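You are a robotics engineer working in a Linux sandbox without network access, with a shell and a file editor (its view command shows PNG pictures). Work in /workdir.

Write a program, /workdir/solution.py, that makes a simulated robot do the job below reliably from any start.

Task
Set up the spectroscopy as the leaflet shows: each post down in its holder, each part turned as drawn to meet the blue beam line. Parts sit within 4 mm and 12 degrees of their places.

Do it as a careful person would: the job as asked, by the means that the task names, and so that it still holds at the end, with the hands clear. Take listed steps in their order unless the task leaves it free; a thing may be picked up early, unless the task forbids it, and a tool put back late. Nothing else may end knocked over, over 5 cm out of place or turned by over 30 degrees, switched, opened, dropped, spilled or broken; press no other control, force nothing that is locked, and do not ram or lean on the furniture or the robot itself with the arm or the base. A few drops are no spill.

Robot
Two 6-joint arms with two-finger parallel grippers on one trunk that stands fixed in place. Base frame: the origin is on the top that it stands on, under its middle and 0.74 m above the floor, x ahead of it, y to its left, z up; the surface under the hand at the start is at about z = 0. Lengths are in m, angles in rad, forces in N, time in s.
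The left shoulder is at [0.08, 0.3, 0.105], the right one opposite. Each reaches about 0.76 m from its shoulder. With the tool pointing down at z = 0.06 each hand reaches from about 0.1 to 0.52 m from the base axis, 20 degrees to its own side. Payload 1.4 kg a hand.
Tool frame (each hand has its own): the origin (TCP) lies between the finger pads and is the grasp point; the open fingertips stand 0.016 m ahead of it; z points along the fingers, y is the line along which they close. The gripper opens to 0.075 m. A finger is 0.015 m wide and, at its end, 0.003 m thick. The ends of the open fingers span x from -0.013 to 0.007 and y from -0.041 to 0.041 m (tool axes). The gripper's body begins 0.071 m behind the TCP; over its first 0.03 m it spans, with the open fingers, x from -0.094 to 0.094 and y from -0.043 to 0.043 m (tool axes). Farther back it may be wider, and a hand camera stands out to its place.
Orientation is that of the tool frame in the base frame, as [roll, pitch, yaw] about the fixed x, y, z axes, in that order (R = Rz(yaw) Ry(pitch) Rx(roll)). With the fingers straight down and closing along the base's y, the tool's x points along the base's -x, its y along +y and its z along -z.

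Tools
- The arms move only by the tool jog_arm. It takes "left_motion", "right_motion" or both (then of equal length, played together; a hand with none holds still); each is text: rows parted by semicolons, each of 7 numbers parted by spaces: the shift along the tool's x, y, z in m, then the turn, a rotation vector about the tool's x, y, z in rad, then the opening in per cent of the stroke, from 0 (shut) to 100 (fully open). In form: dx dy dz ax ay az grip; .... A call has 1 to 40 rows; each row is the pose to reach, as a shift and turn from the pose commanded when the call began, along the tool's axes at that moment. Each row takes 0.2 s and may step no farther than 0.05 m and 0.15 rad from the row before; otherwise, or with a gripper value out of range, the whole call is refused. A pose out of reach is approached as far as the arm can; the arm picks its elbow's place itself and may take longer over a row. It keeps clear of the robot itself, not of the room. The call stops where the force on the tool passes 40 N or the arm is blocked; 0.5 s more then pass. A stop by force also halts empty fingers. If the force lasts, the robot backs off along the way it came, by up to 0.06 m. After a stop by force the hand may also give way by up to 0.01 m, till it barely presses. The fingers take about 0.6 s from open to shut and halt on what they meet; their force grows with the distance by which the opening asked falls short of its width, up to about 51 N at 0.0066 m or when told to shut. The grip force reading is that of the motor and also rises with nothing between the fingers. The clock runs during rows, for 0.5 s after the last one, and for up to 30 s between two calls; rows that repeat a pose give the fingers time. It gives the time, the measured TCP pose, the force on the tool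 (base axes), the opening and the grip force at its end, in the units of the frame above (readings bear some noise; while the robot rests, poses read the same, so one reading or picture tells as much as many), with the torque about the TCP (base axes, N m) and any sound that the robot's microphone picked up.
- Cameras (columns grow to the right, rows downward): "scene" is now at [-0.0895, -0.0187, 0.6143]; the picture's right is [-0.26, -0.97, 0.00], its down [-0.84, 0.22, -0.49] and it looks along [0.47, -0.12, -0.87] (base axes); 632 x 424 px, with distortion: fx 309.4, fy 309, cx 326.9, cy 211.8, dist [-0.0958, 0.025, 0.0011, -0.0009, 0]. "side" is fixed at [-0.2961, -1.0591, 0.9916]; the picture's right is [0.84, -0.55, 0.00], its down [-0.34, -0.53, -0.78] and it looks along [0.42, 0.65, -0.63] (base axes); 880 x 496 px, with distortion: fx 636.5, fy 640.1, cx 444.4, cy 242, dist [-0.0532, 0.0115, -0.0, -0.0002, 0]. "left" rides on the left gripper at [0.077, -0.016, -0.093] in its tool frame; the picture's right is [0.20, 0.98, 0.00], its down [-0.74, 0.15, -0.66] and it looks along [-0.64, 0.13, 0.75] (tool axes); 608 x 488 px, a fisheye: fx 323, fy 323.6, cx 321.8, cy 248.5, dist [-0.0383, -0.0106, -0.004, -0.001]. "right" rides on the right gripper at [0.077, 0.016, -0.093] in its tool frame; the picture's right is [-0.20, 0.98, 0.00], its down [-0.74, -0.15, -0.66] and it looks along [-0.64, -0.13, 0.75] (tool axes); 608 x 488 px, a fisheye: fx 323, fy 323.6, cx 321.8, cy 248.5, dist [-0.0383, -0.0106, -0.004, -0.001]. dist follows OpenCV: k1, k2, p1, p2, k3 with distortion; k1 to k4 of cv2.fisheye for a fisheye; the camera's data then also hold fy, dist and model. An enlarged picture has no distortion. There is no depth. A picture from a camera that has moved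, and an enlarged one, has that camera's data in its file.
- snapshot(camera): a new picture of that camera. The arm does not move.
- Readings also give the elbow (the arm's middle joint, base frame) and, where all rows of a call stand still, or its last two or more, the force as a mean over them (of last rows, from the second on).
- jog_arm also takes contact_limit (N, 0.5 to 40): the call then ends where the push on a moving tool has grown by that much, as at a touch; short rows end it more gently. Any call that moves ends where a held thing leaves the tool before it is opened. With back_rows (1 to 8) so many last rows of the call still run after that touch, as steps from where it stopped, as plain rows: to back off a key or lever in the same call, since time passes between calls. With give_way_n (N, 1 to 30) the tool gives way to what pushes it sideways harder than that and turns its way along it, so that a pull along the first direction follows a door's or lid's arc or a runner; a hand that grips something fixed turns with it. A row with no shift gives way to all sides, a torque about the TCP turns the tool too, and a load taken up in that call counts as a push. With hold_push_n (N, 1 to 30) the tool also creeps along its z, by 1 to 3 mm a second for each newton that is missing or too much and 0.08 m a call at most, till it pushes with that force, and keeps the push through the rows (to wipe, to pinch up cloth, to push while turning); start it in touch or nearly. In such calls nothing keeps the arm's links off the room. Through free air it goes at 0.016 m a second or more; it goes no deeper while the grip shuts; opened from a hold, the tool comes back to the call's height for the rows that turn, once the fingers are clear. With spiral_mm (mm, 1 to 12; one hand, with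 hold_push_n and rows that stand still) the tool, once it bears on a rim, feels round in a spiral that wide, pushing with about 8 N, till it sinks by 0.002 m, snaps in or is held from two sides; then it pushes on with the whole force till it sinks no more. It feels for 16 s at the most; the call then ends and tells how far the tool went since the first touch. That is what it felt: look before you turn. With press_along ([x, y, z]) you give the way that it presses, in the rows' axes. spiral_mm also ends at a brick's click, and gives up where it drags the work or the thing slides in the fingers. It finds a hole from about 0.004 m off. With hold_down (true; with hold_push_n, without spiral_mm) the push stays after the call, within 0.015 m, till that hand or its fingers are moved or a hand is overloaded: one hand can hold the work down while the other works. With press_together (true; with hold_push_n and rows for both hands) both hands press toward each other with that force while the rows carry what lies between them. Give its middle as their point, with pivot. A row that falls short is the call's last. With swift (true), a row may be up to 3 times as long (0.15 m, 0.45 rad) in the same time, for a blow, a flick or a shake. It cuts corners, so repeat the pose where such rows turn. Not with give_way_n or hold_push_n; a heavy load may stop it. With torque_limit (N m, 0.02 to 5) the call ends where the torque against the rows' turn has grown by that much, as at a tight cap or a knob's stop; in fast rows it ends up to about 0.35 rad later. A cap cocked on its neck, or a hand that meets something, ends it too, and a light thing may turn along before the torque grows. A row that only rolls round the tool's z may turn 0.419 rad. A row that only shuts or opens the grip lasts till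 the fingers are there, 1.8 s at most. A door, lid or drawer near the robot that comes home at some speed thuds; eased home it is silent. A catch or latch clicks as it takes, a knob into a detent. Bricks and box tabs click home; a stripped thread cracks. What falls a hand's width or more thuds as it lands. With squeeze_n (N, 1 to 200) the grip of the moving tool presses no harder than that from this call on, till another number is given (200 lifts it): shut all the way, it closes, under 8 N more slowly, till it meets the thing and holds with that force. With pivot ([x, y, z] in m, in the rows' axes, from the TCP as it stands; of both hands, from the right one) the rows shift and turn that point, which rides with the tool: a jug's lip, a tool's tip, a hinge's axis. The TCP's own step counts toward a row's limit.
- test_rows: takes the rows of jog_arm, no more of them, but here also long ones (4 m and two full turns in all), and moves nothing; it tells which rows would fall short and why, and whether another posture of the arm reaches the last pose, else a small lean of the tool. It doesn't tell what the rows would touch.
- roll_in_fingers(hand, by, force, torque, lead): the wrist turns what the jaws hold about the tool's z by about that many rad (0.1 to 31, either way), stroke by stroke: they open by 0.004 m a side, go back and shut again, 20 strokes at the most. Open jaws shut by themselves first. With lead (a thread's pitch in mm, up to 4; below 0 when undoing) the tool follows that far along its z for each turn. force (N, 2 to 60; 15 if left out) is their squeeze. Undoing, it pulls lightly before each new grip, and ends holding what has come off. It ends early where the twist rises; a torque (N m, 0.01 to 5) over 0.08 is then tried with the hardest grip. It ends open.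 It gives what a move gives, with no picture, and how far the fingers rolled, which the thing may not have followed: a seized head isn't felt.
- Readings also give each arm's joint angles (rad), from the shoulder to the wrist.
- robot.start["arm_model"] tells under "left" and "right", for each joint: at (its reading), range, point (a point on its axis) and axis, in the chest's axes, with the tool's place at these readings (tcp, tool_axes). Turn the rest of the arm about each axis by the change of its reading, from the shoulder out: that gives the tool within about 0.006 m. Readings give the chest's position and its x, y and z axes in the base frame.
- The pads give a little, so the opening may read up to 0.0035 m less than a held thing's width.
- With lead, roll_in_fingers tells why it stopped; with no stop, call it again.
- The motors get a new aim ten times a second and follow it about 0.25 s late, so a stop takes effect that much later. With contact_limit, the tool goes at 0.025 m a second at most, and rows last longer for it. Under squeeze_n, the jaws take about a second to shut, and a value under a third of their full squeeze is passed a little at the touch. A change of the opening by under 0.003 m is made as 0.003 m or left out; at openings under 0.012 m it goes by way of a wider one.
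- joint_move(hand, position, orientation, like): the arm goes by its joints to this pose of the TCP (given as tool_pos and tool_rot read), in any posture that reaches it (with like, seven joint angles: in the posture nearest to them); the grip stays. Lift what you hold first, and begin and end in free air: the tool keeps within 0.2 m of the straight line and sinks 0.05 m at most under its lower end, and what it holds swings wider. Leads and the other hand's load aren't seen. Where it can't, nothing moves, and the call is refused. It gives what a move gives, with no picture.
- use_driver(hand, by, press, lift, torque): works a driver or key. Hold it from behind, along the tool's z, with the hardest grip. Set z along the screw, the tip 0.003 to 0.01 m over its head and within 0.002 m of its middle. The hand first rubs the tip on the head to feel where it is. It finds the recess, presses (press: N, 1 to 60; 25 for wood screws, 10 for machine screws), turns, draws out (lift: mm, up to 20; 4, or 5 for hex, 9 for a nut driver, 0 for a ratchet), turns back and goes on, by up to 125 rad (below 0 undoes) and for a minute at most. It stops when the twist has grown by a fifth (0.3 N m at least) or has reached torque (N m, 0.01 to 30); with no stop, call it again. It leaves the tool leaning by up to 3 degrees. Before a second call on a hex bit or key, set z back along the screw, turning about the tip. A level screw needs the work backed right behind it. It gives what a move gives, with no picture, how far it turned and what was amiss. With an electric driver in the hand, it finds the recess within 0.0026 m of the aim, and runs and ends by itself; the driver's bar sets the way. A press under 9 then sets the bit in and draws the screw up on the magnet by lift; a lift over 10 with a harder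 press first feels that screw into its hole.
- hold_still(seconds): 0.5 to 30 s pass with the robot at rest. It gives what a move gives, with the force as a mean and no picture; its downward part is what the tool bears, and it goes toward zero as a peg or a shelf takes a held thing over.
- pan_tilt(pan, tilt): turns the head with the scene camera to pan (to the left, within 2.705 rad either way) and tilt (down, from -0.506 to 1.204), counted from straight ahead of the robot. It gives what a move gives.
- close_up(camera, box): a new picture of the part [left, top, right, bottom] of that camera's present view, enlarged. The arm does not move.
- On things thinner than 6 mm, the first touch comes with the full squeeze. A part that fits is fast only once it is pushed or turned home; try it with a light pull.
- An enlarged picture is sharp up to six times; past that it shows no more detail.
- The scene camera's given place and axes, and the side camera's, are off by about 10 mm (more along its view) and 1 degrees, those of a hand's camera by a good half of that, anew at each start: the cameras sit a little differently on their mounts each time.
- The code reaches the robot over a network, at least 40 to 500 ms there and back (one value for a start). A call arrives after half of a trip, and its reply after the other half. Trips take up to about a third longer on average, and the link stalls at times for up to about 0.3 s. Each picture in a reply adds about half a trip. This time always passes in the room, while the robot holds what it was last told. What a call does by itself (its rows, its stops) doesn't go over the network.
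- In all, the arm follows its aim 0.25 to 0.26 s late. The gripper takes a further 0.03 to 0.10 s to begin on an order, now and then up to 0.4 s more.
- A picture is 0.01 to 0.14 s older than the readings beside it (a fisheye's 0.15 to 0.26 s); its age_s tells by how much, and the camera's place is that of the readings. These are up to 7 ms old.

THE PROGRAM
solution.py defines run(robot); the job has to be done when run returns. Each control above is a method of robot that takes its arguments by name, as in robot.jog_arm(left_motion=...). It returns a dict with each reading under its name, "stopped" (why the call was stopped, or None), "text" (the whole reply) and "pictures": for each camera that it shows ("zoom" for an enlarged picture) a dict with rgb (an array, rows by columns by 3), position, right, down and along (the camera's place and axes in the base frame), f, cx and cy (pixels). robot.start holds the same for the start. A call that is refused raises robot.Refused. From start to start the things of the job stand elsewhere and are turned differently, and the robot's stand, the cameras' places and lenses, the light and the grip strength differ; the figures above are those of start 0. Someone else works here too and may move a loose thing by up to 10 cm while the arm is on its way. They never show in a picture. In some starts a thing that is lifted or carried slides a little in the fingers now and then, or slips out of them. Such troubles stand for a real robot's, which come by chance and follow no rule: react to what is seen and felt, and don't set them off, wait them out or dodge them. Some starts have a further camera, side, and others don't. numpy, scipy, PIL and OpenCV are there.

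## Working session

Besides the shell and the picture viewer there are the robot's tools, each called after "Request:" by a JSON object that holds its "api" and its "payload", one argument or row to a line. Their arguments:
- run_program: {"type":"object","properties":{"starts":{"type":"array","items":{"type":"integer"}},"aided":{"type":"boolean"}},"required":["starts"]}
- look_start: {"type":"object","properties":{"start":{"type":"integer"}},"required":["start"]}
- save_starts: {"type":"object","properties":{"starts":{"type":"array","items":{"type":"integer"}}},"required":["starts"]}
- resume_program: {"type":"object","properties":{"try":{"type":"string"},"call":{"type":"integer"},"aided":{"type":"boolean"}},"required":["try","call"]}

Start 0 reads:
time: 0.0
left_tool_pos: [0.3992, 0.2949, 0.124]
left_tool_rot: [-3.133, -0.003, -3.138]
left_force: [0.3, -0.5, 0.5]
left_moment: [0.02, -0.04, -0.01]
left_width: 0.0751
left_grasp_force: 0.0
left_joint angles: [0.009, 0.44, 0.0, 1.29, 1.414, 1.562, 0.012]
left_elbow: [0.1929, 0.2989, 0.3441]
right_tool_pos: [0.1786, -0.5356, 0.12]
right_tool_rot: [-3.131, 0.0, 3.136]
right_force: [0.3, -0.1, -0.4]
right_moment: [-0.02, 0.02, -0.05]
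right_width: 0.0751
right_grasp_force: 0.2
right_joint angles: [-0.963, 0.047, 0.0, 1.798, 1.288, 1.576, -0.958]
right_elbow: [0.0781, -0.327, 0.369]
chest position: [0.0001, -0.0, 0.1049]
chest axes: [[1.0, 0.0, 0.0], [0.0, 1.0, 0.0], [0.0, 0.0, 1.0]]
head pan, tilt: [-0.26, 1.065]
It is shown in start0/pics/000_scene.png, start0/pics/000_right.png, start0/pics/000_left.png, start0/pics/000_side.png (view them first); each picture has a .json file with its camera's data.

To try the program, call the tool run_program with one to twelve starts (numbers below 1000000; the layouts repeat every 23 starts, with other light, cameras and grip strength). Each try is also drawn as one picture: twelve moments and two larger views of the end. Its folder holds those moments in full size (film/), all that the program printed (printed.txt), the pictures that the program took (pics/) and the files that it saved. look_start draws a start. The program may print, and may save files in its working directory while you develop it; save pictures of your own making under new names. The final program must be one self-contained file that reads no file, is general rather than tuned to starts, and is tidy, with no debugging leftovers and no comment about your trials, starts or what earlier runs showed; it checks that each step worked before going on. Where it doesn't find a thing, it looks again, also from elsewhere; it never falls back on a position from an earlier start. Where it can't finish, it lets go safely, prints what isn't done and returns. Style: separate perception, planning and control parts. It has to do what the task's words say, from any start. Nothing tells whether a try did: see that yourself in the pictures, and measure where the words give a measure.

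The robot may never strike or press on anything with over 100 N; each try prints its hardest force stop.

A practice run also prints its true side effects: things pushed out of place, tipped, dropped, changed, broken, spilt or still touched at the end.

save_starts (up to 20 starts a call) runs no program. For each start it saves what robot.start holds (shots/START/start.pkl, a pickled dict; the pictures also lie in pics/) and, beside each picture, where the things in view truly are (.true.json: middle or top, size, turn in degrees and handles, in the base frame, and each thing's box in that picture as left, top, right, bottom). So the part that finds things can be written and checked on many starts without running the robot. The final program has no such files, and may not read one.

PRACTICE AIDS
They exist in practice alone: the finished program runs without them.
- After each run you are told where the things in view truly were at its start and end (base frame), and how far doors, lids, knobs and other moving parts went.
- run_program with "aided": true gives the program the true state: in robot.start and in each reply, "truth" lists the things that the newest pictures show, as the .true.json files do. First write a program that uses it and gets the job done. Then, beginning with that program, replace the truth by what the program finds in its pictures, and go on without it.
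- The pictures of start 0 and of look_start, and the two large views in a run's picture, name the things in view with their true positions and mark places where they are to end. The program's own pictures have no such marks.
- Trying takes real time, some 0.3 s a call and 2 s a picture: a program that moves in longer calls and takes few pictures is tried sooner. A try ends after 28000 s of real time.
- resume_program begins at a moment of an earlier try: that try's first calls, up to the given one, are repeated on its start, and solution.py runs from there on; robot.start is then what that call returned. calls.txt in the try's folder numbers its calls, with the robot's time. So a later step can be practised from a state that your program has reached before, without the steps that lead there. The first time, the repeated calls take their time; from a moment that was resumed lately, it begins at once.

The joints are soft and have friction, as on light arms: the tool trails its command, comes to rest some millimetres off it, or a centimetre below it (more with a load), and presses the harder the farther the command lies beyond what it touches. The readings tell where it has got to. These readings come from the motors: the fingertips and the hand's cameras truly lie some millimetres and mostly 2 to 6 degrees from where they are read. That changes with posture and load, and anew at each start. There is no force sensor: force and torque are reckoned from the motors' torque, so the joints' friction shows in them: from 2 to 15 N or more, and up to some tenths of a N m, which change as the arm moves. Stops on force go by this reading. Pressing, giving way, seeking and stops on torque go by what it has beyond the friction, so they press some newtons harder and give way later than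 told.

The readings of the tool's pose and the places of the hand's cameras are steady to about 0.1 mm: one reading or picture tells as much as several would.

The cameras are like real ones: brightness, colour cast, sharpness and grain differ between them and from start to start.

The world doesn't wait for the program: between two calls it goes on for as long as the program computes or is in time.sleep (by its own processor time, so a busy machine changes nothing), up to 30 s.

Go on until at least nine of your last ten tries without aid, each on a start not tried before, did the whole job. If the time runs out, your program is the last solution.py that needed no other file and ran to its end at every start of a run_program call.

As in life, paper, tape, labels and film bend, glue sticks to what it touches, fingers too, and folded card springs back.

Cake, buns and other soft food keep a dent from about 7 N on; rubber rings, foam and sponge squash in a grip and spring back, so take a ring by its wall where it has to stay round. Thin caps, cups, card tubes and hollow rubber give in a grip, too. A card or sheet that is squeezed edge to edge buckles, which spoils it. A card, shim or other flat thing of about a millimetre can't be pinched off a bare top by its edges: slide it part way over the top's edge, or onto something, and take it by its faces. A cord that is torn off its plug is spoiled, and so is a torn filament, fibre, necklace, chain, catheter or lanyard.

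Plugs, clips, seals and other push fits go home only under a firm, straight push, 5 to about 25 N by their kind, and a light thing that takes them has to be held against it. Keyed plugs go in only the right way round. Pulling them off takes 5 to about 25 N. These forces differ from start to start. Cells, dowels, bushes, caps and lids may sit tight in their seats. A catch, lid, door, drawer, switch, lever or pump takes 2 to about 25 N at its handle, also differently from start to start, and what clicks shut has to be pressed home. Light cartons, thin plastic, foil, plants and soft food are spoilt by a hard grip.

```bash
cd /workdir; ls -laR . | head -50; cat start0/pics/*.json; nproc; free -g; python3 -c "import cv2, scipy, numpy; print(cv2.__version__, scipy.__version__, numpy.__version__)"; pip list 2>/dev/null
```

```text
.:
total 16
drwxr-xr-x  4 agent agent 4096 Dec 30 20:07 .
drwxr-xr-x 22 root  root  4096 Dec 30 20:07 ..
drwxr-xr-x  2 agent agent 4096 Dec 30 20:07 pics
drwxr-xr-x  3 agent agent 4096 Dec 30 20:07 start0

./pics:
total 8
drwxr-xr-x 2 agent agent 4096 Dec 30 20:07 .
drwxr-xr-x 4 agent agent 4096 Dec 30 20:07 ..

./start0:
total 12
drwxr-xr-x 3 agent agent 4096 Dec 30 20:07 .
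drwxr-xr-x 4 agent agent 4096 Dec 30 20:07 ..
drwxr-xr-x 2 agent agent 4096 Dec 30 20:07 pics

./start0/pics:
total 1768
drwxr-xr-x 2 agent agent   4096 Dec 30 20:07 .
drwxr-xr-x 3 agent agent   4096 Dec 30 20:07 ..
-rw-r--r-- 1 agent agent    273 Jan  1  1970 000_left.json
-rw-r--r-- 1 agent agent 371196 Jan  1  1970 000_left.png
-rw-r--r-- 1 agent agent    276 Jan  1  1970 000_right.json
-rw-r--r-- 1 agent agent 377082 Jan  1  1970 000_right.png
-rw-r--r-- 1 agent agent    279 Jan  1  1970 000_scene.json
-rw-r--r-- 1 agent agent 368105 Jan  1  1970 000_scene.png
-rw-r--r-- 1 agent agent    276 Jan  1  1970 000_side.json
-rw-r--r-- 1 agent agent 661331 Jan  1  1970 000_side.png
{"position": [0.3222, 0.2803, 0.218], "right": [-0.2062, 0.9785, -0.007], "down": [0.7401, 0.1607, 0.653], "along": [0.6401, 0.1295, -0.7573], "f": 323.0, "cx": 321.8, "cy": 248.5, "fy": 323.6, "dist": [-0.0383, -0.0106, -0.004, -0.001], "model": "fisheye", "age_s": 0.204}{"position": [0.1012, -0.5169, 0.2137], "right": [0.2085, 0.978, -0.0088], "down": [0.7378, -0.1514, 0.658], "along": [0.6421, -0.1437, -0.7531], "f": 323.0, "cx": 321.8, "cy": 248.5, "fy": 323.6, "dist": [-0.0383, -0.0106, -0.004, -0.001], "model": "fisheye", "age_s": 0.209}{"position": [-0.0895, -0.0187, 0.6143], "right": [-0.2569, -0.9664, 0.0], "down": [-0.8449, 0.2246, -0.4856], "along": [0.4693, -0.1247, -0.8742], "f": 309.4, "cx": 326.9, "cy": 211.8, "fy": 309.0, "dist": [-0.0958, 0.025, 0.0011, -0.0009, 0], "model": "radial", "age_s": 0.037}{"position": [-0.2961, -1.0591, 0.9916], "right": [0.8376, -0.5462, 0.0], "down": [-0.344, -0.5274, -0.7769], "along": [0.4244, 0.6507, -0.6297], "f": 636.5, "cx": 444.4, "cy": 242.0, "fy": 640.1, "dist": [-0.0532, 0.0115, -0.0, -0.0002, 0], "model": "radial", "age_s": 0.028}2
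               total        used        free      shared  buff/cache   available
Mem:               3           0           3           0           0           3
Swap:              0           0           0
4.12.0 1.16.1 2.3.5
```

View /workdir/start0/pics/000_scene.png

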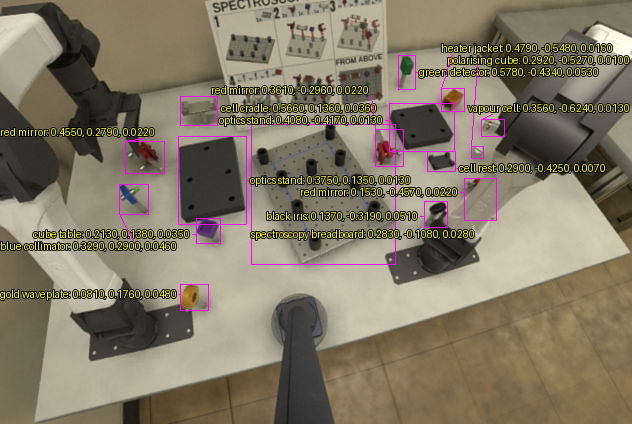

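View /workdir/start0/pics/000_side.png

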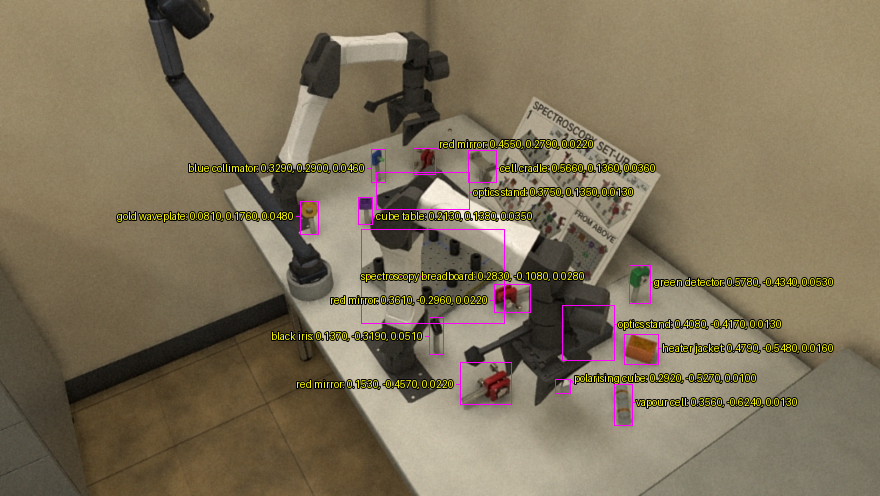

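View /workdir/start0/pics/000_left.png

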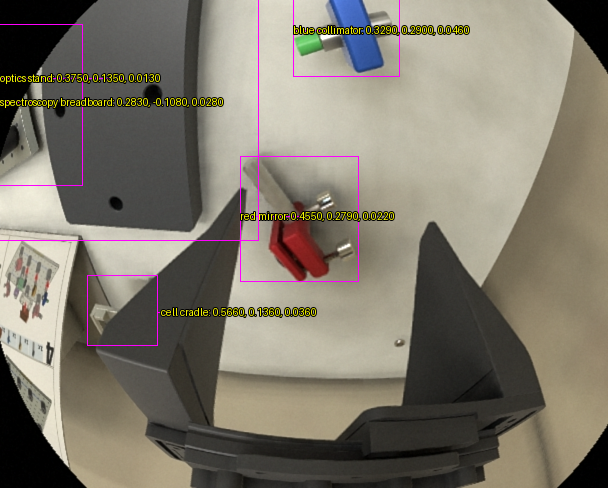

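View /workdir/start0/pics/000_right.png

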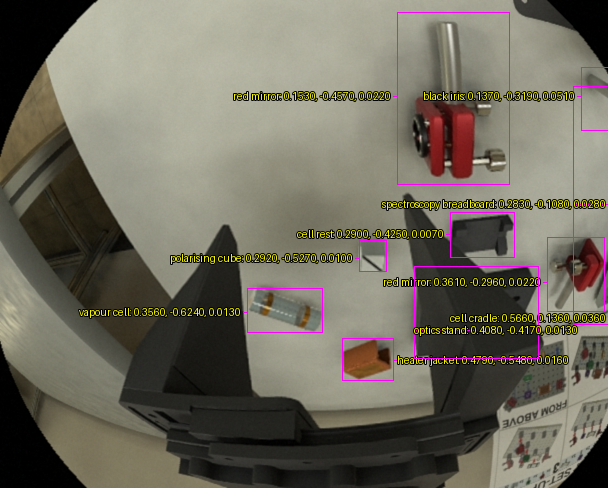

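Request:
{"api": "save_starts", "payload": {
  "starts": [0,1,2,3,4,5,6,7,8,9,10,11,12,13,14,15,16,17,18,19]
}}

```text
shots/0: start.pkl, pics/000_scene.true.json, pics/000_right.true.json, pics/000_left.true.json, pics/000_side.true.json
shots/1: start.pkl, pics/000_scene.true.json, pics/000_right.true.json, pics/000_left.true.json, pics/000_side.true.json
shots/2: start.pkl, pics/000_scene.true.json, pics/000_right.true.json, pics/000_left.true.json, pics/000_side.true.json
shots/3: start.pkl, pics/000_scene.true.json, pics/000_right.true.json, pics/000_left.true.json, pics/000_side.true.json
shots/4: start.pkl, pics/000_scene.true.json, pics/000_right.true.json, pics/000_left.true.json, pics/000_side.true.json
shots/5: start.pkl, pics/000_scene.true.json, pics/000_right.true.json, pics/000_left.true.json, pics/000_side.true.json
shots/6: start.pkl, pics/000_scene.true.json, pics/000_right.true.json, pics/000_left.true.json, pics/000_side.true.json
shots/7: start.pkl, pics/000_scene.true.json, pics/000_right.true.json, pics/000_left.true.json, pics/000_side.true.json
shots/8: start.pkl, pics/000_scene.true.json, pics/000_right.true.json, pics/000_left.true.json, pics/000_side.true.json
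shots/9: start.pkl, pics/000_scene.true.json, pics/000_right.true.json, pics/000_left.true.json, pics/000_side.true.json
shots/10: start.pkl, pics/000_scene.true.json, pics/000_right.true.json, pics/000_left.true.json, pics/000_side.true.json
shots/11: start.pkl, pics/000_scene.true.json, pics/000_right.true.json, pics/000_left.true.json, pics/000_side.true.json
shots/12: start.pkl, pics/000_scene.true.json, pics/000_right.true.json, pics/000_left.true.json, pics/000_side.true.json
shots/13: start.pkl, pics/000_scene.true.json, pics/000_right.true.json, pics/000_left.true.json, pics/000_side.true.json
shots/14: start.pkl, pics/000_scene.true.json, pics/000_right.true.json, pics/000_left.true.json, pics/000_side.true.json
shots/15: start.pkl, pics/000_scene.true.json, pics/000_right.true.json, pics/000_left.true.json, pics/000_side.true.json
shots/16: start.pkl, pics/000_scene.true.json, pics/000_right.true.json, pics/000_left.true.json, pics/000_side.true.json
shots/17: start.pkl, pics/000_scene.true.json, pics/000_right.true.json, pics/000_left.true.json, pics/000_side.true.json
shots/18: start.pkl, pics/000_scene.true.json, pics/000_right.true.json, pics/000_left.true.json, pics/000_side.true.json
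shots/19: start.pkl, pics/000_scene.true.json, pics/000_right.true.json, pics/000_left.true.json, pics/000_side.true.json
```

Request:
{"api": "save_starts", "payload": {
  "starts": [20,21,22,23,24,25]
}}

```text
shots/20: start.pkl, pics/000_scene.true.json, pics/000_right.true.json, pics/000_left.true.json, pics/000_side.true.json
shots/21: start.pkl, pics/000_scene.true.json, pics/000_right.true.json, pics/000_left.true.json, pics/000_side.true.json
shots/22: start.pkl, pics/000_scene.true.json, pics/000_right.true.json, pics/000_left.true.json, pics/000_side.true.json
shots/23: start.pkl, pics/000_scene.true.json, pics/000_right.true.json, pics/000_left.true.json, pics/000_side.true.json
shots/24: start.pkl, pics/000_scene.true.json, pics/000_right.true.json, pics/000_left.true.json, pics/000_side.true.json
shots/25: start.pkl, pics/000_scene.true.json, pics/000_right.true.json, pics/000_left.true.json, pics/000_side.true.json
```

```bash
cd /workdir; ls -R shots/0; python3 - <<'E'
import pickle, json
s=pickle.load(open('shots/0/start.pkl','rb'))
for k,v in s.items():
    if k=='pictures':
        for c,p in v.items(): print(c,{a:(b if a!='rgb' else b.shape) for a,b in p.items()})
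    else: print(k,v)
print(open('shots/0/pics/000_scene.true.json').read())
E
```

```text
shots/0:
pics
start.pkl

shots/0/pics:
000_left.json
000_left.png
000_left.true.json
000_right.json
000_right.png
000_right.true.json
000_scene.json
000_scene.png
000_scene.true.json
000_side.json
000_side.png
000_side.true.json
stopped None
text time: 0.0
left_tool_pos: [0.3992, 0.2949, 0.124]
left_tool_rot: [-3.133, -0.003, -3.138]
left_force: [0.3, -0.5, 0.5]
left_moment: [0.02, -0.04, -0.01]
left_width: 0.0751
left_grasp_force: 0.0
left_joint angles: [0.009, 0.44, 0.0, 1.29, 1.414, 1.562, 0.012]
left_elbow: [0.1929, 0.2989, 0.3441]
right_tool_pos: [0.1786, -0.5356, 0.12]
right_tool_rot: [-3.131, 0.0, 3.136]
right_force: [0.3, -0.1, -0.4]
right_moment: [-0.02, 0.02, -0.05]
right_width: 0.0751
right_grasp_force: 0.2
right_joint angles: [-0.963, 0.047, 0.0, 1.798, 1.288, 1.576, -0.958]
right_elbow: [0.0781, -0.327, 0.369]
chest position: [0.0001, -0.0, 0.1049]
chest axes: [[1.0, 0.0, 0.0], [0.0, 1.0, 0.0], [0.0, 0.0, 1.0]]
head pan, tilt: [-0.26, 1.065]
time 0.0
left_tool_pos [0.3992, 0.2949, 0.124]
left_tool_rot [-3.133, -0.003, -3.138]
left_force [0.3, -0.5, 0.5]
left_moment [0.02, -0.04, -0.01]
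left_width 0.0751
left_grasp_force 0.0
left_joint angles [0.009, 0.44, 0.0, 1.29, 1.414, 1.562, 0.012]
left_elbow [0.1929, 0.2989, 0.3441]
right_tool_pos [0.1786, -0.5356, 0.12]
right_tool_rot [-3.131, 0.0, 3.136]
right_force [0.3, -0.1, -0.4]
right_moment [-0.02, 0.02, -0.05]
right_width 0.0751
right_grasp_force 0.2
right_joint angles [-0.963, 0.047, 0.0, 1.798, 1.288, 1.576, -0.958]
right_elbow [0.0781, -0.327, 0.369]
chest position [0.0001, -0.0, 0.1049]
chest axes [[1.0, 0.0, 0.0], [0.0, 1.0, 0.0], [0.0, 0.0, 1.0]]
head pan, tilt [-0.26, 1.065]
scene {'position': array([-0.0895, -0.0187,  0.6143]), 'right': array([-0.2569, -0.9664,  0.    ]), 'down': array([-0.8449,  0.2246, -0.4856]), 'along': array([ 0.4693, -0.1247, -0.8742]), 'f': 309.4, 'cx': 326.9, 'cy': 211.8, 'fy': 309.0, 'dist': array([-0.0958,  0.025 ,  0.0011, -0.0009,  0.    ]), 'model': 'radial', 'age_s': 0.037, 'rgb': (424, 632, 3)}
right {'position': array([ 0.1012, -0.5169,  0.2137]), 'right': array([ 0.2085,  0.978 , -0.0088]), 'down': array([ 0.7378, -0.1514,  0.658 ]), 'along': array([ 0.6421, -0.1437, -0.7531]), 'f': 323.0, 'cx': 321.8, 'cy': 248.5, 'fy': 323.6, 'dist': array([-0.0383, -0.0106, -0.004 , -0.001 ]), 'model': 'fisheye', 'age_s': 0.209, 'rgb': (488, 608, 3)}
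left {'position': array([0.3222, 0.2803, 0.218 ]), 'right': array([-0.2062,  0.9785, -0.007 ]), 'down': array([0.7401, 0.1607, 0.653 ]), 'along': array([ 0.6401,  0.1295, -0.7573]), 'f': 323.0, 'cx': 321.8, 'cy': 248.5, 'fy': 323.6, 'dist': array([-0.0383, -0.0106, -0.004 , -0.001 ]), 'model': 'fisheye', 'age_s': 0.204, 'rgb': (488, 608, 3)}
side {'position': array([-0.2961, -1.0591,  0.9916]), 'right': array([ 0.8376, -0.5462,  0.    ]), 'down': array([-0.344 , -0.5274, -0.7769]), 'along': array([ 0.4244,  0.6507, -0.6297]), 'f': 636.5, 'cx': 444.4, 'cy': 242.0, 'fy': 640.1, 'dist': array([-0.0532,  0.0115, -0.    , -0.0002,  0.    ]), 'model': 'radial', 'age_s': 0.028, 'rgb': (496, 880, 3)}
arm_model {'left': {'at': [0.00942, 0.44035, 0.0, 1.29015, 1.41407, 1.56172, 0.01204], 'range': [[-2.58309, 3.01942], [-1.53589, 2.05949], [0.0, 0.0], [0.03491, 3.05433], [-1.53589, 1.53589], [0.03491, 3.10669], [-2.05949, 2.05949]], 'point': [[0.06, 0.3, -0.0409], [0.08, 0.2998, 0.0], [0.08, 0.2998, 0.0], [0.1925, 0.2987, 0.2388], [0.4439, 0.2964, 0.2591], [0.4832, 0.296, 0.185], [0.4436, 0.2961, 0.1498]], 'axis': [[0.0, 0.0, -1.0], [0.0093, 1.0, 0.0], [0.0, 0.0, 0.0], [0.0093, 1.0, 0.0], [0.0093, 1.0, 0.0], [1.0, -0.0093, -0.0031], [0.0032, 0.009, 1.0]], 'slides': [False, False, False, False, False, False, False], 'tcp': [0.3992, 0.2948, 0.019], 'tool_axes': [[-1.0, -0.0027, 0.0032], [-0.0028, 1.0, -0.009], [-0.0032, -0.009, -1.0]]}, 'right': {'at': [-0.96377, 0.04677, 0.0, 1.79786, 1.28893, 1.57673, -0.95766], 'range': [[-2.58309, 3.01942], [-1.53589, 2.05949], [0.0, 0.0], [0.03491, 3.05433], [-1.53589, 1.53589], [0.03491, 3.10669], [-2.05949, 2.05949]], 'point': [[0.06, -0.3, -0.0409], [0.0714, -0.3164, 0.0], [0.0714, -0.3164, 0.0], [0.0785, -0.3265, 0.2637], [0.2223, -0.5336, 0.2552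], [0.2451, -0.5665, 0.1816], [0.2226, -0.5344, 0.1459]], 'axis': [[0.0, 0.0, 1.0], [0.8213, 0.5705, 0.0], [0.0, 0.0, 0.0], [0.8213, 0.5705, 0.0], [0.8213, 0.5705, 0.0], [-0.5705, 0.8213, -0.008], [-0.0003, -0.0099, -1.0]], 'slides': [False, False, False, False, False, False, False], 'tcp': [0.1786, -0.5355, 0.015], 'tool_axes': [[-1.0, 0.006, 0.0002], [0.006, 0.9999, -0.0099], [-0.0003, -0.0099, -1.0]]}}
{"time_s": 0.0, "things": [{"name": "spectroscopy breadboard", "centre": [0.283, -0.108, 0.028], "size": [0.3, 0.225, 0.056], "yaw": 12.0, "tilt": 0, "foot_top_z": [0.0, 0.056], "box": [251, 124, 395, 264]}, {"name": "cell cradle", "centre": [0.566, 0.136, 0.036], "size": [0.086, 0.036, 0.071], "yaw": -91.0, "tilt": 0, "foot_top_z": [0.0, 0.071], "box": [180, 96, 217, 125]}, {"name": "red mirror", "centre": [0.455, 0.279, 0.022], "size": [0.044, 0.052, 0.097], "yaw": 169.0, "tilt": 90, "foot_top_z": [0.0, 0.044], "box": [125, 141, 164, 173]}, {"name": "cube table", "centre": [0.213, 0.138, 0.035], "size": [0.032, 0.032, 0.07], "yaw": 149.0, "tilt": 0, "foot_top_z": [0.0, 0.07], "box": [196, 218, 220, 243]}, {"name": "red mirror", "centre": [0.361, -0.296, 0.022], "size": [0.044, 0.052, 0.097], "yaw": -50.0, "tilt": 90, "foot_top_z": [0.0, 0.044], "box": [375, 129, 403, 166]}, {"name": "green detector", "centre": [0.578, -0.434, 0.053], "size": [0.036, 0.027, 0.105], "yaw": -3.0, "tilt": 0, "foot_top_z": [0.0, 0.105], "box": [398, 55, 415, 89]}, {"name": "blue collimator", "centre": [0.329, 0.29, 0.046], "size": [0.034, 0.04, 0.092], "yaw": -154.0, "tilt": 0, "foot_top_z": [0.0, 0.092], "box": [119, 184, 148, 214]}, {"name": "gold waveplate", "centre": [0.081, 0.176, 0.048], "size": [0.042, 0.015, 0.096], "yaw": -23.0, "tilt": 0, "foot_top_z": [0.0, 0.096], "box": [180,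 284, 208, 310]}, {"name": "black iris", "centre": [0.137, -0.319, 0.051], "size": [0.034, 0.013, 0.101], "yaw": -92.0, "tilt": 0, "foot_top_z": [0.0, 0.101], "box": [424, 201, 447, 227]}, {"name": "red mirror", "centre": [0.153, -0.457, 0.022], "size": [0.044, 0.052, 0.097], "yaw": 133.0, "tilt": 90, "foot_top_z": [0.0, 0.044], "box": [464, 178, 496, 220]}, {"name": "polarising cube", "centre": [0.292, -0.527, 0.01], "size": [0.02, 0.02, 0.02], "yaw": -100.0, "tilt": 0, "foot_top_z": [0.0, 0.02], "box": [471, 146, 483, 158]}, {"name": "vapour cell", "centre": [0.356, -0.624, 0.013], "size": [0.075, 0.025, 0.025], "yaw": -130.0, "tilt": 0, "foot_top_z": [0.0, 0.025], "box": [481, 119, 504, 136]}, {"name": "heater jacket", "centre": [0.479, -0.548, 0.016], "size": [0.053, 0.035, 0.031], "yaw": 121.0, "tilt": 0, "foot_top_z": [0.0, 0.031], "box": [441, 88, 464, 111]}, {"name": "optics stand", "centre": [0.375, 0.135, 0.013], "size": [0.136, 0.206, 0.026], "yaw": -90.0, "tilt": 0, "foot_top_z": [0.0, 0.026], "box": [178, 136, 246, 224]}, {"name": "cell rest", "centre": [0.29, -0.425, 0.007], "size": [0.056, 0.038, 0.014], "yaw": -90.0, "tilt": 0, "foot_top_z": [0.0, 0.014], "box": [427, 151, 455, 171]}, {"name": "optics stand", "centre": [0.408, -0.417, 0.013], "size": [0.132, 0.12, 0.026], "yaw": -90.0, "tilt": 0, "foot_top_z": [0.0, 0.026], "box": [389, 103, 454, 151]}]}
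```

```bash
cd /workdir; mkdir -p dev; cat > dev/mont.py <<'E'
import cv2, sys, numpy as np
def mont(files,out,cols=2,scale=1.0):
    ims=[cv2.imread(f) if isinstance(f,str) else f for f in files]
    ims=[cv2.resize(i,None,fx=scale,fy=scale,interpolation=cv2.INTER_CUBIC if scale>1 else cv2.INTER_AREA) for i in ims]
    h=max(i.shape[0] for i in ims); w=max(i.shape[1] for i in ims)
    rows=(len(ims)+cols-1)//cols
    M=np.zeros((rows*h,cols*w,3),np.uint8)
    for k,i in enumerate(ims):
        M[(k//cols)*h:(k//cols)*h+i.shape[0],(k%cols)*w:(k%cols)*w+i.shape[1]]=i
    cv2.imwrite(out,M)
if __name__=='__main__':
    mont(sys.argv[4:],sys.argv[1],int(sys.argv[2]),float(sys.argv[3]))
E
python3 dev/mont.py /tmp/a.png 1 2.4 shots/0/pics/000_scene.png
python3 dev/mont.py /tmp/b.png 3 1 shots/{1,2,3,4,5,6,7,8,9}/pics/000_scene.png
```

```text
(no output)
```

View /tmp/a.png

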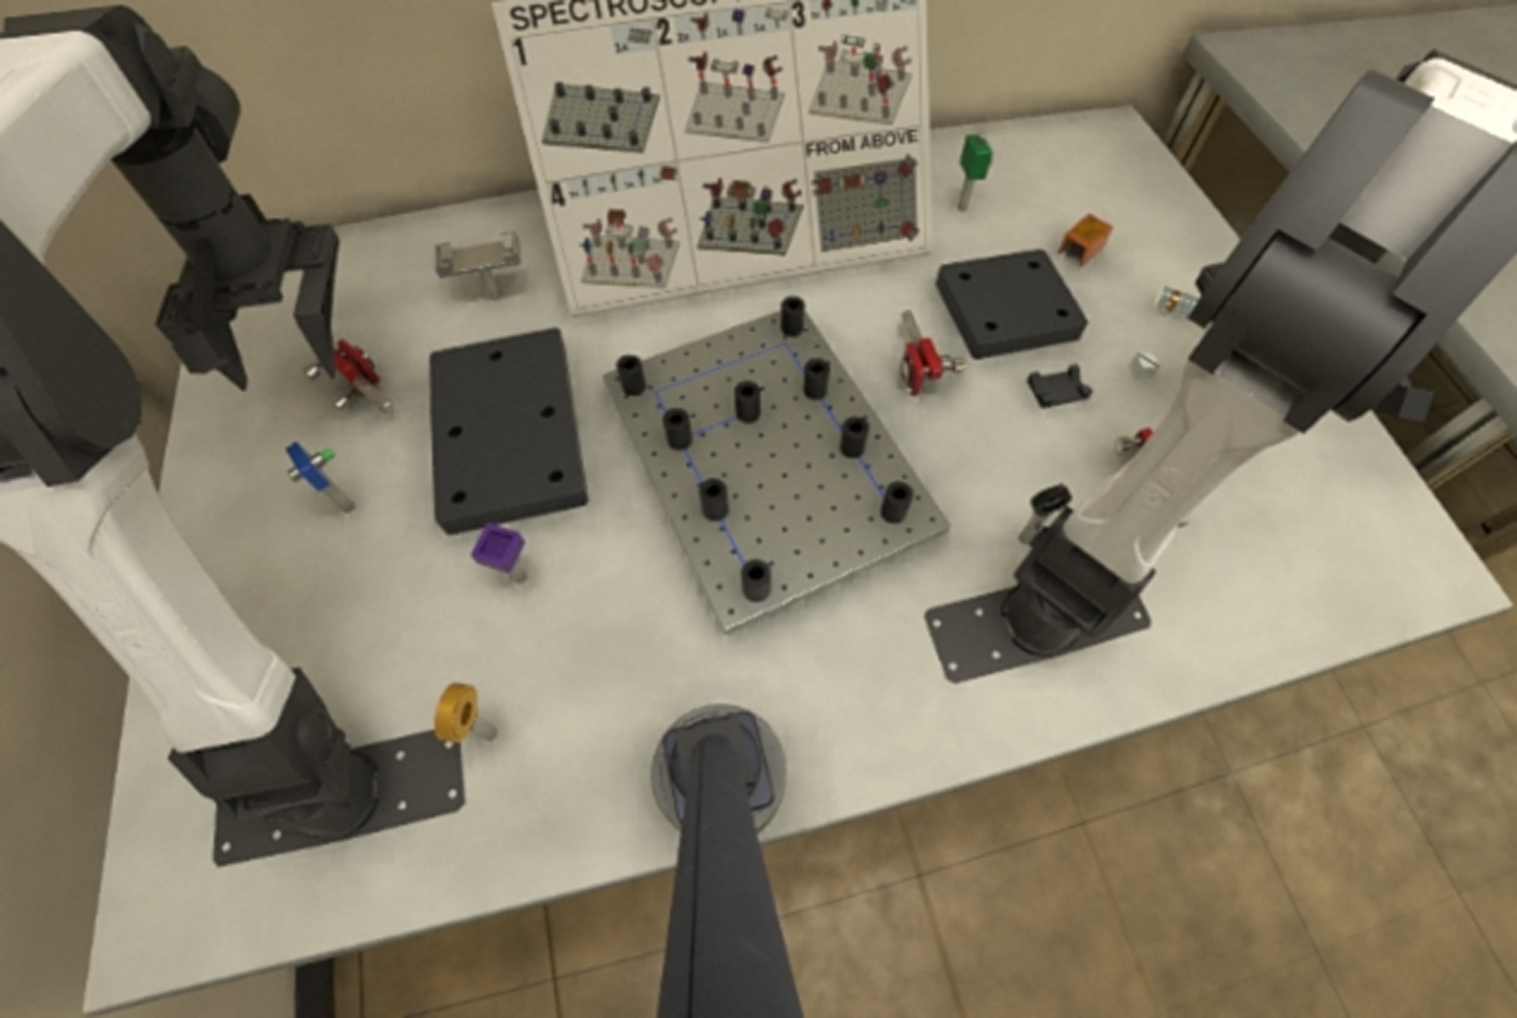

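View /tmp/b.png

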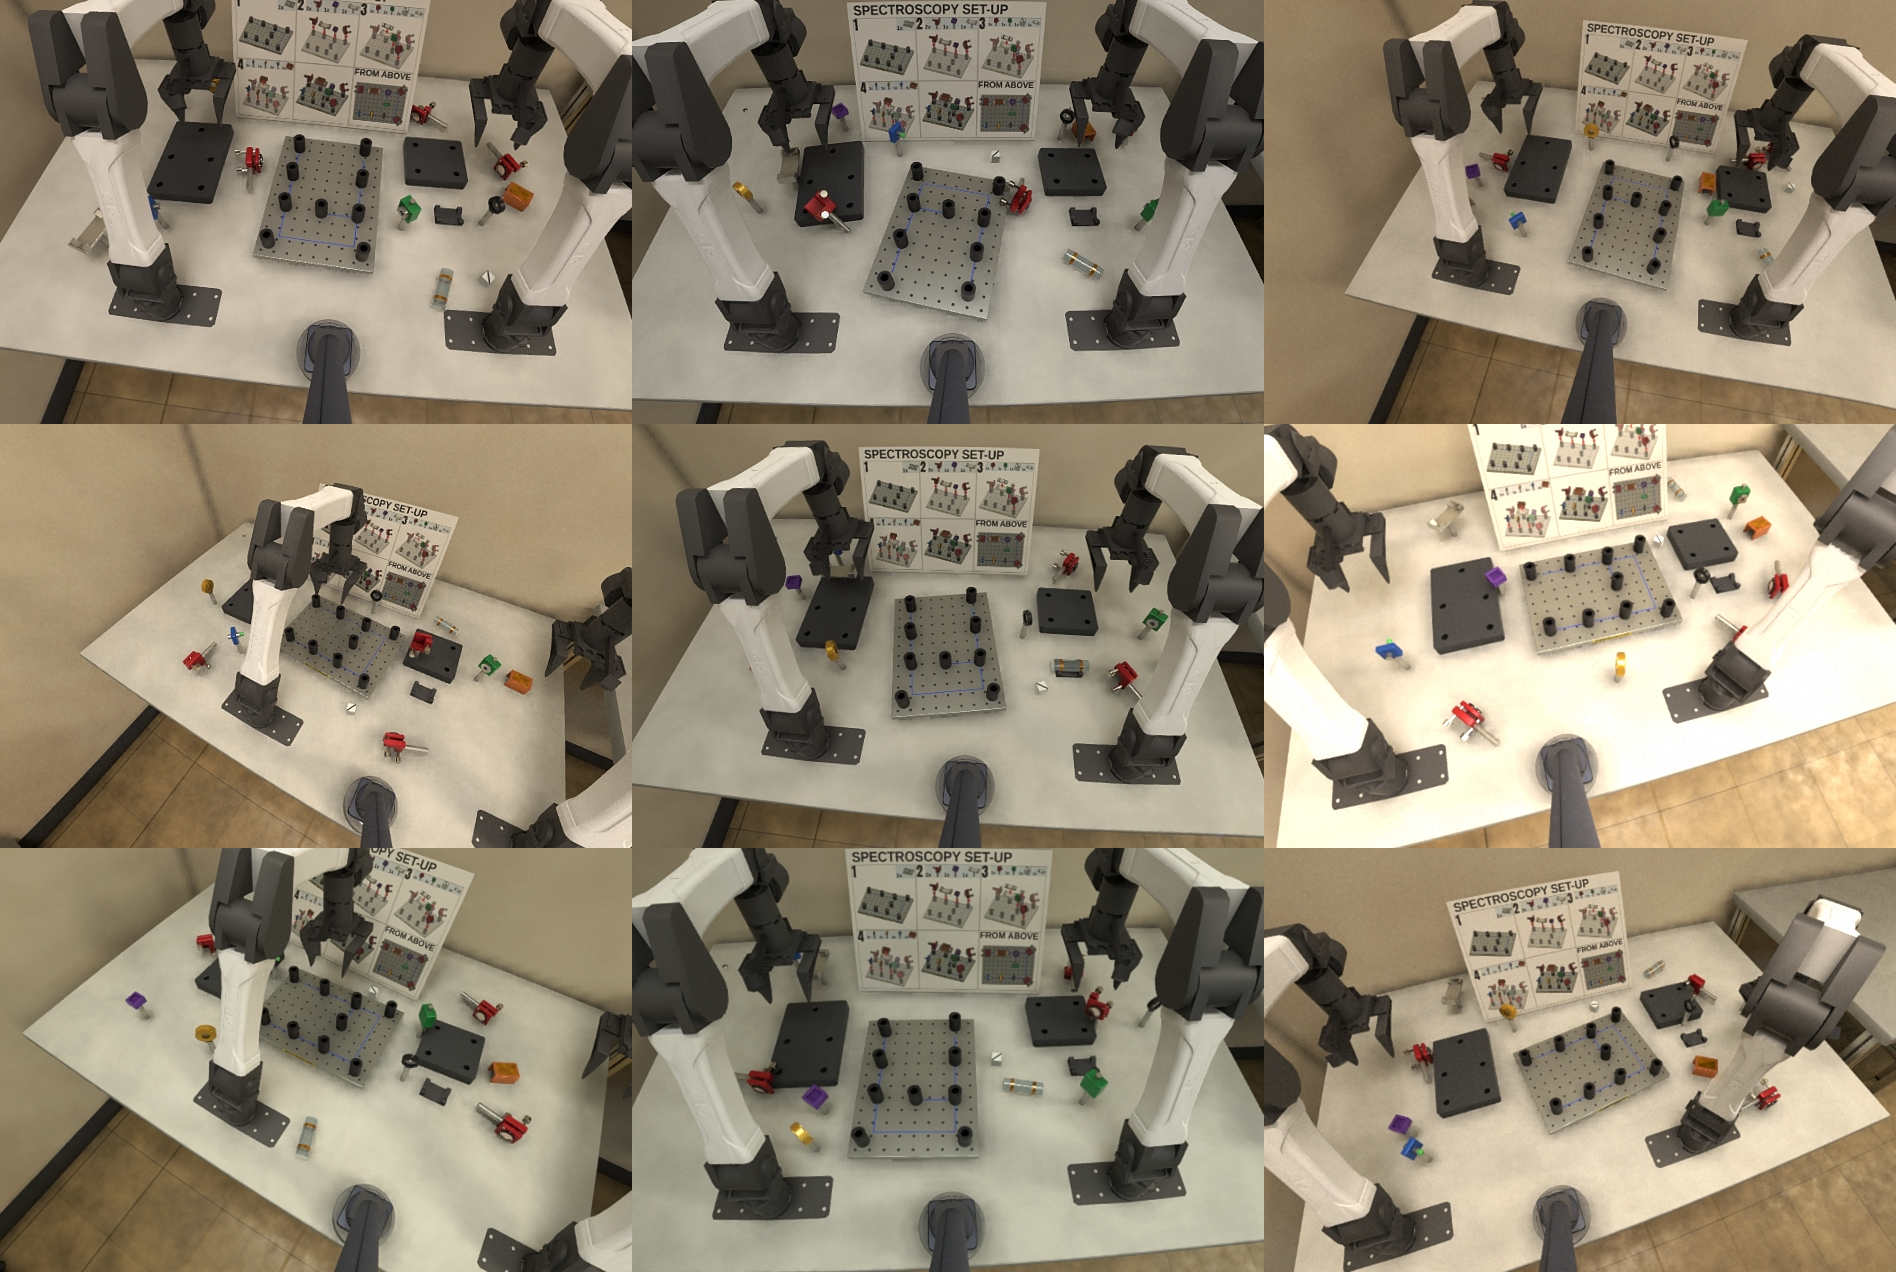

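```bash
cd /workdir; cat > solution.py <<'E'
import numpy as np, cv2, pickle
def save(n,p): cv2.imwrite(n+'.png',p['rgb'][:,:,::-1])
def run(robot):
    print([m for m in dir(robot) if not m.startswith('_')])
    print(robot.start.get('truth'))
    r=robot.close_up(camera='scene',box=[215,0,415,145]); save('leaf',r['pictures']['zoom']); print(r['text']); print({k:v for k,v in r['pictures']['zoom'].items() if k!='rgb'}, r['pictures']['zoom']['rgb'].shape)
    for i in range(3):
        for j in range(2):
            x=222+i*60;y=15+j*62
            r=robot.close_up(camera='scene',box=[x-8,y-4,x+72,y+66]); save('leaf%d%d'%(j,i),r['pictures']['zoom'])
            print({k:v for k,v in r['pictures']['zoom'].items() if k!='rgb'}, r['pictures']['zoom']['rgb'].shape)
    r=robot.close_up(camera='scene',box=[220,130,380,330]); save('board',r['pictures']['zoom'])
E
```

```text
(no output)
```

Request:
{"api": "run_program", "payload": {
  "starts": [2],
  "aided": true
}}

```text
start 2: the program ran to its end; ended at 2 s after 8 calls; force stops 0; side effects: none; picture: runs/003_start2/film.png
truly, at the start (base frame, m): spectroscopy breadboard middle [0.249, 0.017, 0.028], turned -13.0 degrees; cell cradle middle [0.388, 0.346, 0.036], turned -170.0 degrees; red mirror middle [0.277, 0.239, 0.041], turned 149.0 degrees; cube table middle [0.557, 0.27, 0.035], turned 131.0 degrees; red mirror middle [0.347, -0.137, 0.023], turned -58.0 degrees; green detector middle [0.265, -0.385, 0.053], turned 117.0 degrees; blue collimator middle [0.466, 0.121, 0.046], turned 153.0 degrees; gold waveplate middle [0.313, 0.416, 0.048], turned 58.0 degrees; black iris middle [0.521, -0.265, 0.051], turned 54.0 degrees; red mirror middle [0.534, -0.429, 0.022], turned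 112.0 degrees; polarising cube middle [0.454, -0.099, 0.01], turned -177.0 degrees; vapour cell middle [0.18, -0.248, 0.013], turned 54.0 degrees; heater jacket middle [0.534, -0.325, 0.016], turned 15.0 degrees; optics stand middle [0.383, 0.267, 0.013], turned -82.0 degrees; optics stand middle [0.408, -0.267, 0.013], turned -90.0 degrees; cell rest middle [0.29, -0.275, 0.007], turned -90.0 degrees
truly, at the end (base frame, m): spectroscopy breadboard middle [0.249, 0.017, 0.028], turned -13.0 degrees; cell cradle middle [0.388, 0.346, 0.036], turned -170.0 degrees; red mirror middle [0.277, 0.239, 0.041], turned 149.0 degrees; cube table middle [0.557, 0.27, 0.035], turned 131.0 degrees; red mirror middle [0.347, -0.137, 0.023], turned -58.0 degrees; green detector middle [0.265, -0.385, 0.053], turned 117.0 degrees; blue collimator middle [0.466, 0.121, 0.046], turned 153.0 degrees; gold waveplate middle [0.313, 0.416, 0.048], turned 58.0 degrees; black iris middle [0.521, -0.265, 0.051], turned 54.0 degrees; red mirror middle [0.534, -0.429, 0.022], turned 112.0 degrees; polarising cube middle [0.454, -0.099, 0.01], turned -177.0 degrees; vapour cell middle [0.18, -0.248, 0.013], turned 54.0 degrees; heater jacket middle [0.534, -0.325, 0.016], turned 15.0 degrees; optics stand middle [0.383, 0.267, 0.013], turned -82.0 degrees; optics stand middle [0.408, -0.267, 0.013], turned -90.0 degrees; cell rest middle [0.29, -0.275, 0.007], turned -90.0 degrees
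op_z': [0.0, 0.02]}, {'name': 'vapour cell', 'centre': [0.18, -0.248, 0.013], 'size': [0.075, 0.025, 0.025], 'yaw': 54.0, 'tilt': 0, 'foot_top_z': [0.0, 0.025]}, {'name': 'heater jacket', 'centre': [0.534, -0.325, 0.016], 'size': [0.053, 0.035, 0.031], 'yaw': 15.0, 'tilt': 0, 'foot_top_z': [0.0, 0.031]}, {'name': 'optics stand', 'centre': [0.383, 0.267, 0.013], 'size': [0.136, 0.206, 0.026], 'yaw': -82.0, 'tilt': 0, 'foot_top_z': [0.0, 0.026]}, {'name': 'optics stand', 'centre': [0.408, -0.267, 0.013], 'size': [0.132, 0.12, 0.026], 'yaw': -90.0, 'tilt': 0, 'foot_top_z': [0.0, 0.026]}, {'name': 'cell rest', 'centre': [0.29, -0.275, 0.007], 'size': [0.056, 0.038, 0.014], 'yaw': -90.0, 'tilt': 0, 'foot_top_z': [0.0, 0.014]}]
2.71 times; it has an f, cx and cy of its own
{'position': array([-0.081 , -0.0008,  0.6202]), 'right': array([-0.01, -1.  ,  0.  ]), 'down': array([-0.8331,  0.0083, -0.5531]), 'along': array([ 0.5531, -0.0055, -0.8331]), 'f': 912.6, 'cx': 349.6, 'cy': 603.4, 'age_s': 0.018} (421, 632, 3)
{'position': array([-0.081 , -0.0008,  0.6202]), 'right': array([-0.01, -1.  ,  0.  ]), 'down': array([-0.8331,  0.0083, -0.5531]), 'along': array([ 0.5531, -0.0055, -0.8331]), 'f': 1836.9, 'cx': 728.5, 'cy': 1147.8, 'age_s': 0.041} (421, 632, 3)
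{'position': array([-0.081 , -0.0008,  0.6202]), 'right': array([-0.01, -1.  ,  0.  ]), 'down': array([-0.8331,  0.0083, -0.5531]), 'along': array([ 0.5531, -0.0055, -0.8331]), 'f': 1927.7, 'cx': 742.2, 'cy': 818.1, 'age_s': 0.021} (421, 632, 3)
{'position': array([-0.081 , -0.0008,  0.6202]), 'right': array([-0.01, -1.  ,  0.  ]), 'down': array([-0.8331,  0.0083, -0.5531]), 'along': array([ 0.5531, -0.0055, -0.8331]), 'f': 1874.5, 'cx': 389.9, 'cy': 1162.1, 'age_s': 0.043} (421, 632, 3)
{'position': array([-0.081 , -0.0008,  0.6202]), 'right': array([-0.01, -1.  ,  0.  ]), 'down': array([-0.8331,  0.0083, -0.5531]), 'along': array([ 0.5531, -0.0055, -0.8331]), 'f': 1956.7, 'cx': 392.0, 'cy': 823.6, 'age_s': 0.023} (421, 632, 3)
{'position': array([-0.081 , -0.0008,  0.6202]), 'right': array([-0.01, -1.  ,  0.  ]), 'down': array([-0.8331,  0.0083, -0.5531]), 'along': array([ 0.5531, -0.0055, -0.8331]), 'f': 1850.0, 'cx': 46.0, 'cy': 1152.4, 'age_s': 0.038} (421, 632, 3)
{'position': array([-0.081 , -0.0008,  0.6202]), 'right': array([-0.01, -1.  ,  0.  ]), 'down': array([-0.8331,  0.0083, -0.5531]), 'along': array([ 0.5531, -0.0055, -0.8331]), 'f': 1937.3, 'cx': 38.2, 'cy': 819.5, 'age_s': 0.018} (421, 632, 3)
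```

Request:
{"api": "look_start", "payload": {
  "start": 2
}}

```text
time: 0.0
left_tool_pos: [0.3944, 0.2947, 0.1156]
left_tool_rot: [-3.131, -0.021, -3.138]
left_force: [1.4, 1.1, 0.3]
left_moment: [-0.03, -0.02, 0.01]
left_width: 0.0749
left_grasp_force: 0.0
left_joint angles: [0.009, 0.438, 0.0, 1.33, 1.395, 1.56, 0.012]
left_elbow: [0.192, 0.2991, 0.3441]
right_tool_pos: [0.3983, -0.2953, 0.1208]
right_tool_rot: [3.127, -0.021, -3.124]
right_force: [-0.4, -0.2, -0.3]
right_moment: [-0.01, -0.01, 0.01]
right_width: 0.0749
right_grasp_force: 0.1
right_joint angles: [0.009, 0.454, 0.0, 1.286, 1.422, 1.557, -0.009]
right_elbow: [0.1961, -0.299, 0.3421]
chest position: [-0.0001, -0.0, 0.1049]
chest axes: [[1.0, 0.0, 0.0], [0.0, 1.0, 0.0], [0.0, 0.0, 1.0]]
head pan, tilt: [-0.01, 0.984]
pictures: runs/004_start2/pics/000_scene.png, runs/004_start2/pics/000_right.png, runs/004_start2/pics/000_left.png, runs/004_start2/pics/000_side.png
```

```bash
cd /workdir; ls -R runs/003_start2 | head -60; head -c 1500 runs/003_start2/printed.txt; cat runs/003_start2/calls.txt; cd runs/003_start2; python3 ../../dev/mont.py /tmp/a.png 3 1 leaf00.png leaf01.png leaf02.png leaf10.png leaf11.png leaf12.png leaf.png board.png
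```

```text
runs/003_start2:
board.png
calls.txt
film
film.png
leaf.png
leaf00.png
leaf01.png
leaf02.png
leaf10.png
leaf11.png
leaf12.png
pics
printed.txt
solution.py

runs/003_start2/film:
00_0s.png
01_0s.png
02_0s.png
03_0s.png
04_0s.png
05_0s.png
06_2s.png
07_2s.png
08_2s.png
09_2s.png
10_2s.png
11_2s.png

runs/003_start2/pics:
000_left.json
000_left.png
000_right.json
000_right.png
000_scene.json
000_scene.png
000_side.json
000_side.png
001_zoom.json
001_zoom.png
002_zoom.json
002_zoom.png
003_zoom.json
003_zoom.png
004_zoom.json
004_zoom.png
005_zoom.json
005_zoom.png
006_zoom.json
006_zoom.png
007_zoom.json
007_zoom.png
008_zoom.json
008_zoom.png
['Refused', 'start']
[{'name': 'spectroscopy breadboard', 'centre': [0.249, 0.017, 0.028], 'size': [0.3, 0.225, 0.056], 'yaw': -13.0, 'tilt': 0, 'foot_top_z': [0.0, 0.056]}, {'name': 'cell cradle', 'centre': [0.388, 0.346, 0.036], 'size': [0.086, 0.036, 0.071], 'yaw': -170.0, 'tilt': 0, 'foot_top_z': [0.0, 0.071]}, {'name': 'red mirror', 'centre': [0.277, 0.239, 0.041], 'size': [0.044, 0.052, 0.097], 'yaw': 149.0, 'tilt': 47, 'foot_top_z': [-0.011, 0.093]}, {'name': 'cube table', 'centre': [0.557, 0.27, 0.035], 'size': [0.032, 0.032, 0.07], 'yaw': 131.0, 'tilt': 0, 'foot_top_z': [0.0, 0.07]}, {'name': 'red mirror', 'centre': [0.347, -0.137, 0.023], 'size': [0.044, 0.052, 0.097], 'yaw': -58.0, 'tilt': 71, 'foot_top_z': [-0.02, 0.066]}, {'name': 'green detector', 'centre': [0.265, -0.385, 0.053], 'size': [0.036, 0.027, 0.105], 'yaw': 117.0, 'tilt': 0, 'foot_top_z': [0.0, 0.105]}, {'name': 'blue collimator', 'centre': [0.466, 0.121, 0.046], 'size': [0.034, 0.04, 0.092], 'yaw': 153.0, 'tilt': 0, 'foot_top_z': [0.0, 0.092]}, {'name': 'gold waveplate', 'centre': [0.313, 0.416, 0.048], 'size': [0.042, 0.015, 0.096], 'yaw': 58.0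, 'tilt': 0, 'foot_top_z': [0.0, 0.096]}, {'name': 'black iris', 'centre': [0.521, -0.265, 0.051], 'size': [0.034, 0.013, 0.101], 'yaw': 54.0, 'tilt': 0, 'foot_top_z': [0.0, 0.101]}, {'name': 'red mirror', 'centre': [0.534, -0.429, 0.022], 'size': [0.044, 0.052, 0.097], 'yaw': 112.0, 'tilt': 90, 'foot_top_z': [0.0, 0.044]}, {'name': 'polarising cube', 'centre'1 0.1 s close_up
2 0.4 s close_up
3 0.7 s close_up
4 1.0 s close_up
5 1.3 s close_up
6 1.7 s close_up
7 2.0 s close_up
8 2.3 s close_up
```

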